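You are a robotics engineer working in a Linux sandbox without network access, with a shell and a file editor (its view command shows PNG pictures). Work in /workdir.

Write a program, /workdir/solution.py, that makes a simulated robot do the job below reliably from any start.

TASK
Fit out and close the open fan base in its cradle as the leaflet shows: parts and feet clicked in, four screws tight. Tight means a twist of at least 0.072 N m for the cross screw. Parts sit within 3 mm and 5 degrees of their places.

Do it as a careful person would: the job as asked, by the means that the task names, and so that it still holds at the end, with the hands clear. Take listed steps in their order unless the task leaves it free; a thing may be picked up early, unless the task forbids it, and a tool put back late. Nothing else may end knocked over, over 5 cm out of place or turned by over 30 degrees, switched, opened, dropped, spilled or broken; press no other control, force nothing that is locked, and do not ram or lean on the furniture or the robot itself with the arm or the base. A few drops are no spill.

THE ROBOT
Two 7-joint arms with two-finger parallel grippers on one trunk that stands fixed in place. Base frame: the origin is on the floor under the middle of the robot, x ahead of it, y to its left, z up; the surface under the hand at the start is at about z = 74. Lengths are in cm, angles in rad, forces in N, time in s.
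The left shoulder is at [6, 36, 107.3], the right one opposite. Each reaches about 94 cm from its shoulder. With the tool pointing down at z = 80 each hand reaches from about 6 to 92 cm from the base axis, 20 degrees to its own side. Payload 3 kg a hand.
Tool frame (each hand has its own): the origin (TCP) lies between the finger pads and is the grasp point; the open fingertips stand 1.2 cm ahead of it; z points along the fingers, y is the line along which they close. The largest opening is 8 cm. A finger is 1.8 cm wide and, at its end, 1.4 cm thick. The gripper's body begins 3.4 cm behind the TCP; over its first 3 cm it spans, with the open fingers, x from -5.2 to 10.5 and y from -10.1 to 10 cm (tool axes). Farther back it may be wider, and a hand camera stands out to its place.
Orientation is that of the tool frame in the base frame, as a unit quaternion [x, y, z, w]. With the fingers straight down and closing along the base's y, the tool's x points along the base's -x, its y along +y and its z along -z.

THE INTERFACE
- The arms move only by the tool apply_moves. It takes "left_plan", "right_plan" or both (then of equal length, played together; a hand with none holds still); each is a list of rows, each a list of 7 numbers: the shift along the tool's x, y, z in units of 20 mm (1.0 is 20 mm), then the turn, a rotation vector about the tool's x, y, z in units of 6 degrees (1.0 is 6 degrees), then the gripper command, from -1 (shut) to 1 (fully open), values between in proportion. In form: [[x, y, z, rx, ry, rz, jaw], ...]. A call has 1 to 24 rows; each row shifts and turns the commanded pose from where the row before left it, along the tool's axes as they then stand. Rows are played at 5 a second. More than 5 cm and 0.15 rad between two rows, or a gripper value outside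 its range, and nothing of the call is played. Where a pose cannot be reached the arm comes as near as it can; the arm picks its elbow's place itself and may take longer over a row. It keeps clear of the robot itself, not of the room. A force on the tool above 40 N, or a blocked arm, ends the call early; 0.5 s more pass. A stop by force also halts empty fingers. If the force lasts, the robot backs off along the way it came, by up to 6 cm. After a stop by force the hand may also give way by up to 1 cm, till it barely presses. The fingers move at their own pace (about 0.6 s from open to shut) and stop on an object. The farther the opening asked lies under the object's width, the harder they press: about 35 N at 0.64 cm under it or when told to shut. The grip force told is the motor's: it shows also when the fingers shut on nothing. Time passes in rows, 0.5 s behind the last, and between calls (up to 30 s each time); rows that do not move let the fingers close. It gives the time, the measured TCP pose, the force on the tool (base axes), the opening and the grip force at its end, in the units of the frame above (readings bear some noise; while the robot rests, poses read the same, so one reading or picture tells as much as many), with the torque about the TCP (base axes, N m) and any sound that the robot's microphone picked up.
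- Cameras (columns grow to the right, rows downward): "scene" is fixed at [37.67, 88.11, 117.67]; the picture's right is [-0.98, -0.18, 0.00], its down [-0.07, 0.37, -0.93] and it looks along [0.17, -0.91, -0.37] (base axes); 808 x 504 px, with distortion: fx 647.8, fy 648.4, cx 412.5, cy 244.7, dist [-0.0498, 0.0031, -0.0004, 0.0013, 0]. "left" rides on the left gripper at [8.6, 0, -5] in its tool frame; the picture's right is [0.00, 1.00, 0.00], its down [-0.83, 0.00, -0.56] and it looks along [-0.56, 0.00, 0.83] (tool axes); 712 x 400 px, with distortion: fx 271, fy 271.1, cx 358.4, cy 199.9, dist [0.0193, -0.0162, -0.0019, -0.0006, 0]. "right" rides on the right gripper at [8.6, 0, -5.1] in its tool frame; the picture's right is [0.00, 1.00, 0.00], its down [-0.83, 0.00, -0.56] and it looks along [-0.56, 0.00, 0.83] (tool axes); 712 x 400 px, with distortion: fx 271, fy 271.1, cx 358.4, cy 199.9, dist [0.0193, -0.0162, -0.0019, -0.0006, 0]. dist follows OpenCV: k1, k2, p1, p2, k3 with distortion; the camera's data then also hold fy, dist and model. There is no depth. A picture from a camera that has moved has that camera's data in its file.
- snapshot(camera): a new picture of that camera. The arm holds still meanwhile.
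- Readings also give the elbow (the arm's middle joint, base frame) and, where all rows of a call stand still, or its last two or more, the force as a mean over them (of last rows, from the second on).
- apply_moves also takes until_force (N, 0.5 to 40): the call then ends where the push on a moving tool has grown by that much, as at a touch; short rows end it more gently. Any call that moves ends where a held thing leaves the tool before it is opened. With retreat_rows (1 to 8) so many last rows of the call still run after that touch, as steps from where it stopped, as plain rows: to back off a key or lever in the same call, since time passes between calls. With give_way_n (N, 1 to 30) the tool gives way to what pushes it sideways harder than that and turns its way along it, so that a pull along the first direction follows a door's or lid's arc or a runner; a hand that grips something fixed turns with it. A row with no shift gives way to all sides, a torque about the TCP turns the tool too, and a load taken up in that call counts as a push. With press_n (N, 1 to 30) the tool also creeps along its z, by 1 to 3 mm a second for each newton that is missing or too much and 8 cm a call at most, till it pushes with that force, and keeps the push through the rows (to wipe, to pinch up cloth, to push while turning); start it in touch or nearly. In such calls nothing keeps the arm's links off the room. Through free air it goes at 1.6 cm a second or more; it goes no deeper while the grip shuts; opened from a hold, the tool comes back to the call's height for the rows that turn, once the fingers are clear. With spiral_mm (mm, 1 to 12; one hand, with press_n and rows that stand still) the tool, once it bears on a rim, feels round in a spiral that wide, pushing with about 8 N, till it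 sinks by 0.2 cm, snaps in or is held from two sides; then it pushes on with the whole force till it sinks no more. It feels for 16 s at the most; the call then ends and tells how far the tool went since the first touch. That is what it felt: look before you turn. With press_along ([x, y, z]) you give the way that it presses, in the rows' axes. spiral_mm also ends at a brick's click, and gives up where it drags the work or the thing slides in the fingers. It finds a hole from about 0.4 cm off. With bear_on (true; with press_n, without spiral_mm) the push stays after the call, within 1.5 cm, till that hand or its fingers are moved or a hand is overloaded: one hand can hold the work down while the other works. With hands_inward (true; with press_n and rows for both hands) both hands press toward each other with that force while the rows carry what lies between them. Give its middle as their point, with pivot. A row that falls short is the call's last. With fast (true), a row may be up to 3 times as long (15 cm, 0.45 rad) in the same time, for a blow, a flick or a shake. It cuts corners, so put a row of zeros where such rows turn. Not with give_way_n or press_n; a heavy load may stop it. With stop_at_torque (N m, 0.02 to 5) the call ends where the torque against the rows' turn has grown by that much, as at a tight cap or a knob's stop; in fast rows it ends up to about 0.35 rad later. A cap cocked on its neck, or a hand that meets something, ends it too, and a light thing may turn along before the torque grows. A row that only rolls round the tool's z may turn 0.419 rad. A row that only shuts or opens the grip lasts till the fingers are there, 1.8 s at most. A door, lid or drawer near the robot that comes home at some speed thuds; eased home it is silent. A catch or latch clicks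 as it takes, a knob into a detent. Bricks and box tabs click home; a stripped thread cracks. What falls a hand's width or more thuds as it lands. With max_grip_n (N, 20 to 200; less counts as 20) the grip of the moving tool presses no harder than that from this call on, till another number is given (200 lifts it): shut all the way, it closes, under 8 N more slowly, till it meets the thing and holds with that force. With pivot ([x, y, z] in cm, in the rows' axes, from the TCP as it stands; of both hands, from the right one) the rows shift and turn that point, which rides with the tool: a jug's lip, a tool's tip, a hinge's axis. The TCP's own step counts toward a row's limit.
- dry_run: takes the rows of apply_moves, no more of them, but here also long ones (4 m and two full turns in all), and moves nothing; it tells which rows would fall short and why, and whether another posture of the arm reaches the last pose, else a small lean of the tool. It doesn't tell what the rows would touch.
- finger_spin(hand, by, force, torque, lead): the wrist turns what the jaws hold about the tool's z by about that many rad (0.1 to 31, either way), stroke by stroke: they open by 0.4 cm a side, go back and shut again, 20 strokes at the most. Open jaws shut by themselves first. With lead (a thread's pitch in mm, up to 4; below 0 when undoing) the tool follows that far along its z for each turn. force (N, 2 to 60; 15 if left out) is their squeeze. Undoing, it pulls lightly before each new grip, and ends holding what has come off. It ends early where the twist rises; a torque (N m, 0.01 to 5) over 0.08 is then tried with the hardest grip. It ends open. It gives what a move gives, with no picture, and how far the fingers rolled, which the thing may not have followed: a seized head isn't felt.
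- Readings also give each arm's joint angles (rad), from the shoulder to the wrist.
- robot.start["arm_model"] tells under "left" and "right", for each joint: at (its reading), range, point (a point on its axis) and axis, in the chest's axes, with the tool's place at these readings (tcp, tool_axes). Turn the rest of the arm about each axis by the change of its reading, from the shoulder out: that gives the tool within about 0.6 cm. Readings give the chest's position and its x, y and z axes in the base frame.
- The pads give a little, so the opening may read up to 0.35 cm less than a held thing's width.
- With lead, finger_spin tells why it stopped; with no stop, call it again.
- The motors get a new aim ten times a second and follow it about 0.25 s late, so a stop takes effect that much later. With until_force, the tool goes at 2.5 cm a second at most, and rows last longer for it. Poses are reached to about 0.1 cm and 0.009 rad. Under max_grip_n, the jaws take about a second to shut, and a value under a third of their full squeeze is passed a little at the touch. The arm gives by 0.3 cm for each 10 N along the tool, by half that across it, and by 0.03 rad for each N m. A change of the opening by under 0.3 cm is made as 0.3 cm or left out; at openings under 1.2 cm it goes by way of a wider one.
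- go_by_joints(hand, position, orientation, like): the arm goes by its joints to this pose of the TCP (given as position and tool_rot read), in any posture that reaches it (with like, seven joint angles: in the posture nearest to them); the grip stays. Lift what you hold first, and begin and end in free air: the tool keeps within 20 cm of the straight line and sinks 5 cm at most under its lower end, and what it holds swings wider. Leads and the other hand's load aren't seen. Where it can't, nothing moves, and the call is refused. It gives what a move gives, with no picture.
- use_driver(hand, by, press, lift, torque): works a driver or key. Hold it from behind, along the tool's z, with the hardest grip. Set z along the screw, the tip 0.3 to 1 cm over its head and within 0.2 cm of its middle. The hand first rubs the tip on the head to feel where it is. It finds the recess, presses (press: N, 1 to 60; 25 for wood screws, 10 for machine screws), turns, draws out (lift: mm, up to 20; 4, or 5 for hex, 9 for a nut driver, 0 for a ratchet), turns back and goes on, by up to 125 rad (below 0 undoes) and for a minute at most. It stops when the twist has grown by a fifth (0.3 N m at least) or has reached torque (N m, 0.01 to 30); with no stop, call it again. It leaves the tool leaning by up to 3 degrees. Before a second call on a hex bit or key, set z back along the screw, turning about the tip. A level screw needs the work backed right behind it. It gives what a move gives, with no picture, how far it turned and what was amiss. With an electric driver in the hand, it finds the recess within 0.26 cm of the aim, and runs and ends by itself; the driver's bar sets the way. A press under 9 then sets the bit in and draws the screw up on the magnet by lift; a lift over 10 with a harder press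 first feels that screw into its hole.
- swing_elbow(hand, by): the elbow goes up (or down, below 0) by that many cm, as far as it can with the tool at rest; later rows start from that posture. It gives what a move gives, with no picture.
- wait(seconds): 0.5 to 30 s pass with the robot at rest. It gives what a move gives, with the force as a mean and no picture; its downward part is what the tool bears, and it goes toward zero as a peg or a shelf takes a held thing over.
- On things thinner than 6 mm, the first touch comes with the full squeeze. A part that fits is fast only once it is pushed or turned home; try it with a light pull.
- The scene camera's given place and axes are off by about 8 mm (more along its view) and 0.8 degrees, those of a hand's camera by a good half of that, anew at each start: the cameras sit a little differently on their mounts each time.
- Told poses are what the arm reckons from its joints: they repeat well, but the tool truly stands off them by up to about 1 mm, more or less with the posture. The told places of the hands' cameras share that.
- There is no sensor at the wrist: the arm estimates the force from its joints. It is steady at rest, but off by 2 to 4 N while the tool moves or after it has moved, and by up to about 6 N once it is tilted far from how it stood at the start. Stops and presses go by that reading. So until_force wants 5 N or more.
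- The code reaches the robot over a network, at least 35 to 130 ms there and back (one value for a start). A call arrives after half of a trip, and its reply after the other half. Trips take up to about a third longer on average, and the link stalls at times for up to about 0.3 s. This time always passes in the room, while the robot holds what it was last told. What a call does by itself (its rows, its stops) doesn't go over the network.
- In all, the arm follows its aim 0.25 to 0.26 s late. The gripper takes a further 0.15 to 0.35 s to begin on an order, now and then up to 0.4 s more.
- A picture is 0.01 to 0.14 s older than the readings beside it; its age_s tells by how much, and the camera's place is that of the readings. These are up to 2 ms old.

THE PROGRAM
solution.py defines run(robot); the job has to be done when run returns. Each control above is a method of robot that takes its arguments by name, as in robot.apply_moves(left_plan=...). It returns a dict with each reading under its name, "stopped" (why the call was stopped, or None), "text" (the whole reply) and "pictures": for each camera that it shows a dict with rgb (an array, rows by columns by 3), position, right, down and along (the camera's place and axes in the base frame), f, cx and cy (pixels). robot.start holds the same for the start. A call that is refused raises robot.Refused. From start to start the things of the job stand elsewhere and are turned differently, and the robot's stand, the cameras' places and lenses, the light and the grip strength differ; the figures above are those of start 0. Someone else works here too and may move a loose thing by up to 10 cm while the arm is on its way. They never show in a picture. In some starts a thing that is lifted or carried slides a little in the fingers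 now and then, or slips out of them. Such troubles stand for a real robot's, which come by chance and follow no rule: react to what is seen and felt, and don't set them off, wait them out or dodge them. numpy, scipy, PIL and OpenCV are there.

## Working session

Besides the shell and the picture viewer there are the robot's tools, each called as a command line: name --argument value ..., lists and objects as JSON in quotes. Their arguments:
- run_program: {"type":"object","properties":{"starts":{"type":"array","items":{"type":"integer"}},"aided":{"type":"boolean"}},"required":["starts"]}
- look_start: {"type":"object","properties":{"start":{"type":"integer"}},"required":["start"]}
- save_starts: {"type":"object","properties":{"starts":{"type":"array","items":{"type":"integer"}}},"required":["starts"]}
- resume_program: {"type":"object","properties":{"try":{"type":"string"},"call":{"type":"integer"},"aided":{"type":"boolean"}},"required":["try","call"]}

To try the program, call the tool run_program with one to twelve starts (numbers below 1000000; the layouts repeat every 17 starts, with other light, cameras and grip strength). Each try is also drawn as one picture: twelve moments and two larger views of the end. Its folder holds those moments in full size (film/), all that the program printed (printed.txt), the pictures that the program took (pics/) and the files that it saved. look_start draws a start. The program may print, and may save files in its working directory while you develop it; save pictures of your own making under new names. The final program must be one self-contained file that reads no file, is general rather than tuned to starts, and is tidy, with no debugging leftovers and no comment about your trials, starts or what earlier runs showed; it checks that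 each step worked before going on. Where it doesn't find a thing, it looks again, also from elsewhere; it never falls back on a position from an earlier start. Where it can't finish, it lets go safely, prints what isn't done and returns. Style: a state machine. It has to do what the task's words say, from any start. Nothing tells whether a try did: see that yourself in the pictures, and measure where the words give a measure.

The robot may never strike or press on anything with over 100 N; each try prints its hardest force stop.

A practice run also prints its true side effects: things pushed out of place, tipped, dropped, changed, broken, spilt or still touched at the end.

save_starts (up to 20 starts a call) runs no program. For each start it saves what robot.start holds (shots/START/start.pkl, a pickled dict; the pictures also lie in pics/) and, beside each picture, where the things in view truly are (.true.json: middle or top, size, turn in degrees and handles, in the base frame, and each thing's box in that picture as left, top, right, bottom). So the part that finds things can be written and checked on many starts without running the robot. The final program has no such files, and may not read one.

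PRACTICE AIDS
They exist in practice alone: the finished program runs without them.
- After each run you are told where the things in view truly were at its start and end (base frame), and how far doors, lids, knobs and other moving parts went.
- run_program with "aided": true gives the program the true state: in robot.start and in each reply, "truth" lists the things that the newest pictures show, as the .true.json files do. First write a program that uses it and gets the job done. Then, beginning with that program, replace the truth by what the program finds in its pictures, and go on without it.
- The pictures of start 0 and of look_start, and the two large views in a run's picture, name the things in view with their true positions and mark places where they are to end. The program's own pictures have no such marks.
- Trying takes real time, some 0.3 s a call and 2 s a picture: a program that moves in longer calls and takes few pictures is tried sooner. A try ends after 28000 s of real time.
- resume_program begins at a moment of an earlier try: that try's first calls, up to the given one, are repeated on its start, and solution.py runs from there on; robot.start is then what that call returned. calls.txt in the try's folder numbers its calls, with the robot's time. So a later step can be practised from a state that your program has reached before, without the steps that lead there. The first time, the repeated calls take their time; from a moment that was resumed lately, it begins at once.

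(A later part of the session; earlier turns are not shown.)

View /tmp/b.png

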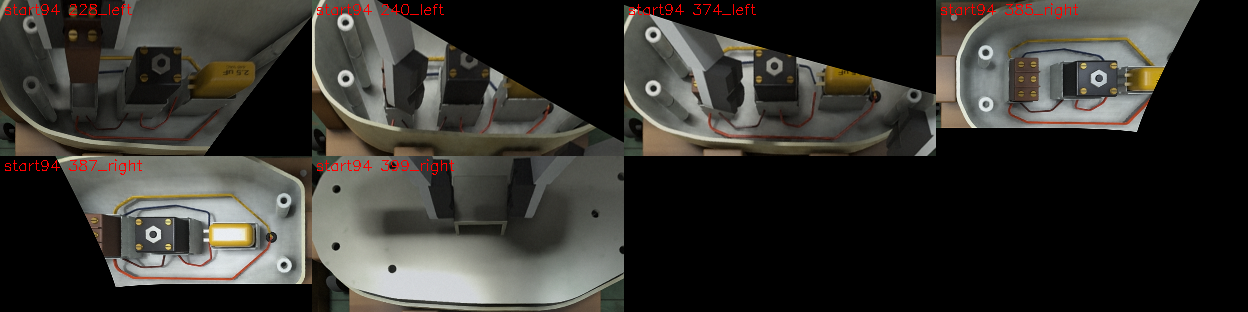

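View /tmp/a.png

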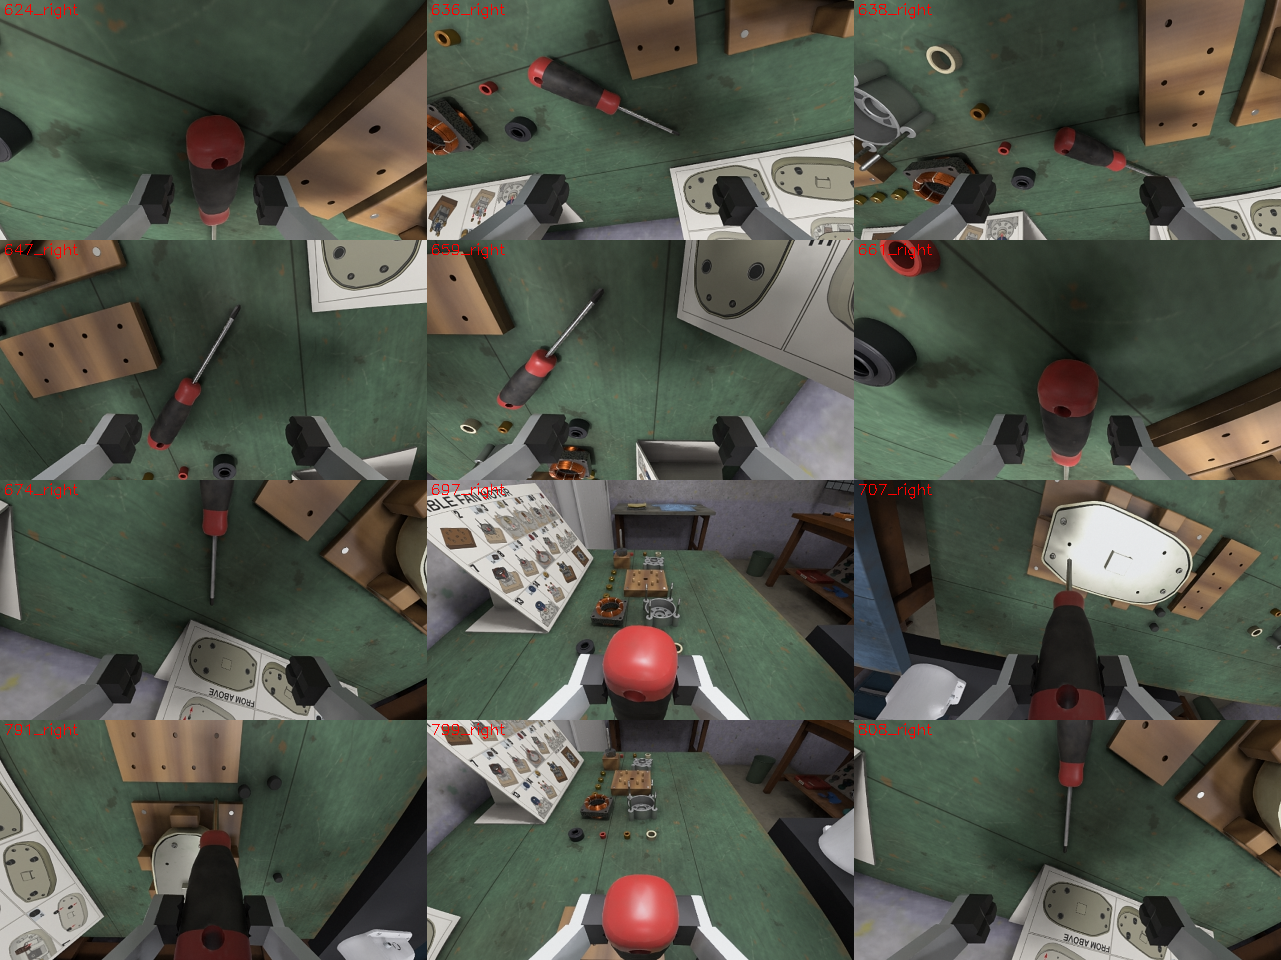

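```bash
cd /workdir && cmp solution.py dev/final_b.py && cmp solution.py runs/054_start98/solution.py && cmp solution.py runs/053_start92/solution.py && echo identical; python dev/lint.py 2>&1 | tail -5; grep -n "^import\|^from" solution.py; grep -niE "\bopen\(|pickle|imwrite|imread|truth|np\.(load|save)|trial|debug|todo|start [0-9]" solution.py; sed -n 1,22p solution.py; for d in runs/053_start* runs/054_start*; do echo "$d: $(grep -v '^Screw\|^Done' $d/printed.txt | tr '\n' ';')"; done; grep -h "^Screw" runs/05[34]_start*/printed.txt | awk '{print $6}' | sort -n | sed -n '1p;$p'; grep -h "^Screw" runs/05[34]_start*/printed.txt | wc -l
```

```text
identical
2194 lines; long: []
6:import collections
7:import contextlib
8:import copy
10:import cv2
11:import numpy as np
12:from scipy.optimize import least_squares
13:from scipy.spatial import ConvexHull
14:from scipy.spatial.transform import Rotation
"""Fits out and closes the fan base: three parts, the plate, four screws, three feet.

Lengths are in cm and angles in degrees. The file has five layers: the shapes of the things,
seeing, moving, planning, and the state machine that does the job.
"""
import collections
import contextlib
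import copy

import cv2
import numpy as np
from scipy.optimize import least_squares
from scipy.spatial import ConvexHull
from scipy.spatial.transform import Rotation

# ---------------------------------------------------------------------------------- geometry

UP = np.array([0.0, 0.0, 1.0])


def unit(v):
    return v / np.maximum(np.linalg.norm(v, axis=-1, keepdims=True), 1e-9)
runs/053_start92: 
runs/053_start93: make_room: the screw slipped from the fingers;search: not found: screw;set_screw: the screw slipped from the fingers;
runs/053_start94: fit_part: the switch is not where it was;
runs/053_start95: fit_foot: the foot slipped from the fingers;
runs/053_start96: fit_part: the capacitor is not where it was;
runs/053_start97: set_screw: the fingers met something on their way to the screw;set_screw: the screw slipped from the fingers;set_screw: the screw slipped from the fingers;
runs/054_start100: make_room: the screw is not where it was;search: not found: screw;make_room: the screw has moved;make_room: the screw is not where it was;
runs/054_start101: 
runs/054_start102: fit_foot: the foot slipped from the fingers;fit_foot: the foot slipped from the fingers;
runs/054_start103: 
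runs/054_start98: tighten: the screwdriver slipped from the fingers;
runs/054_start99: 
0.20
0.30
48
```

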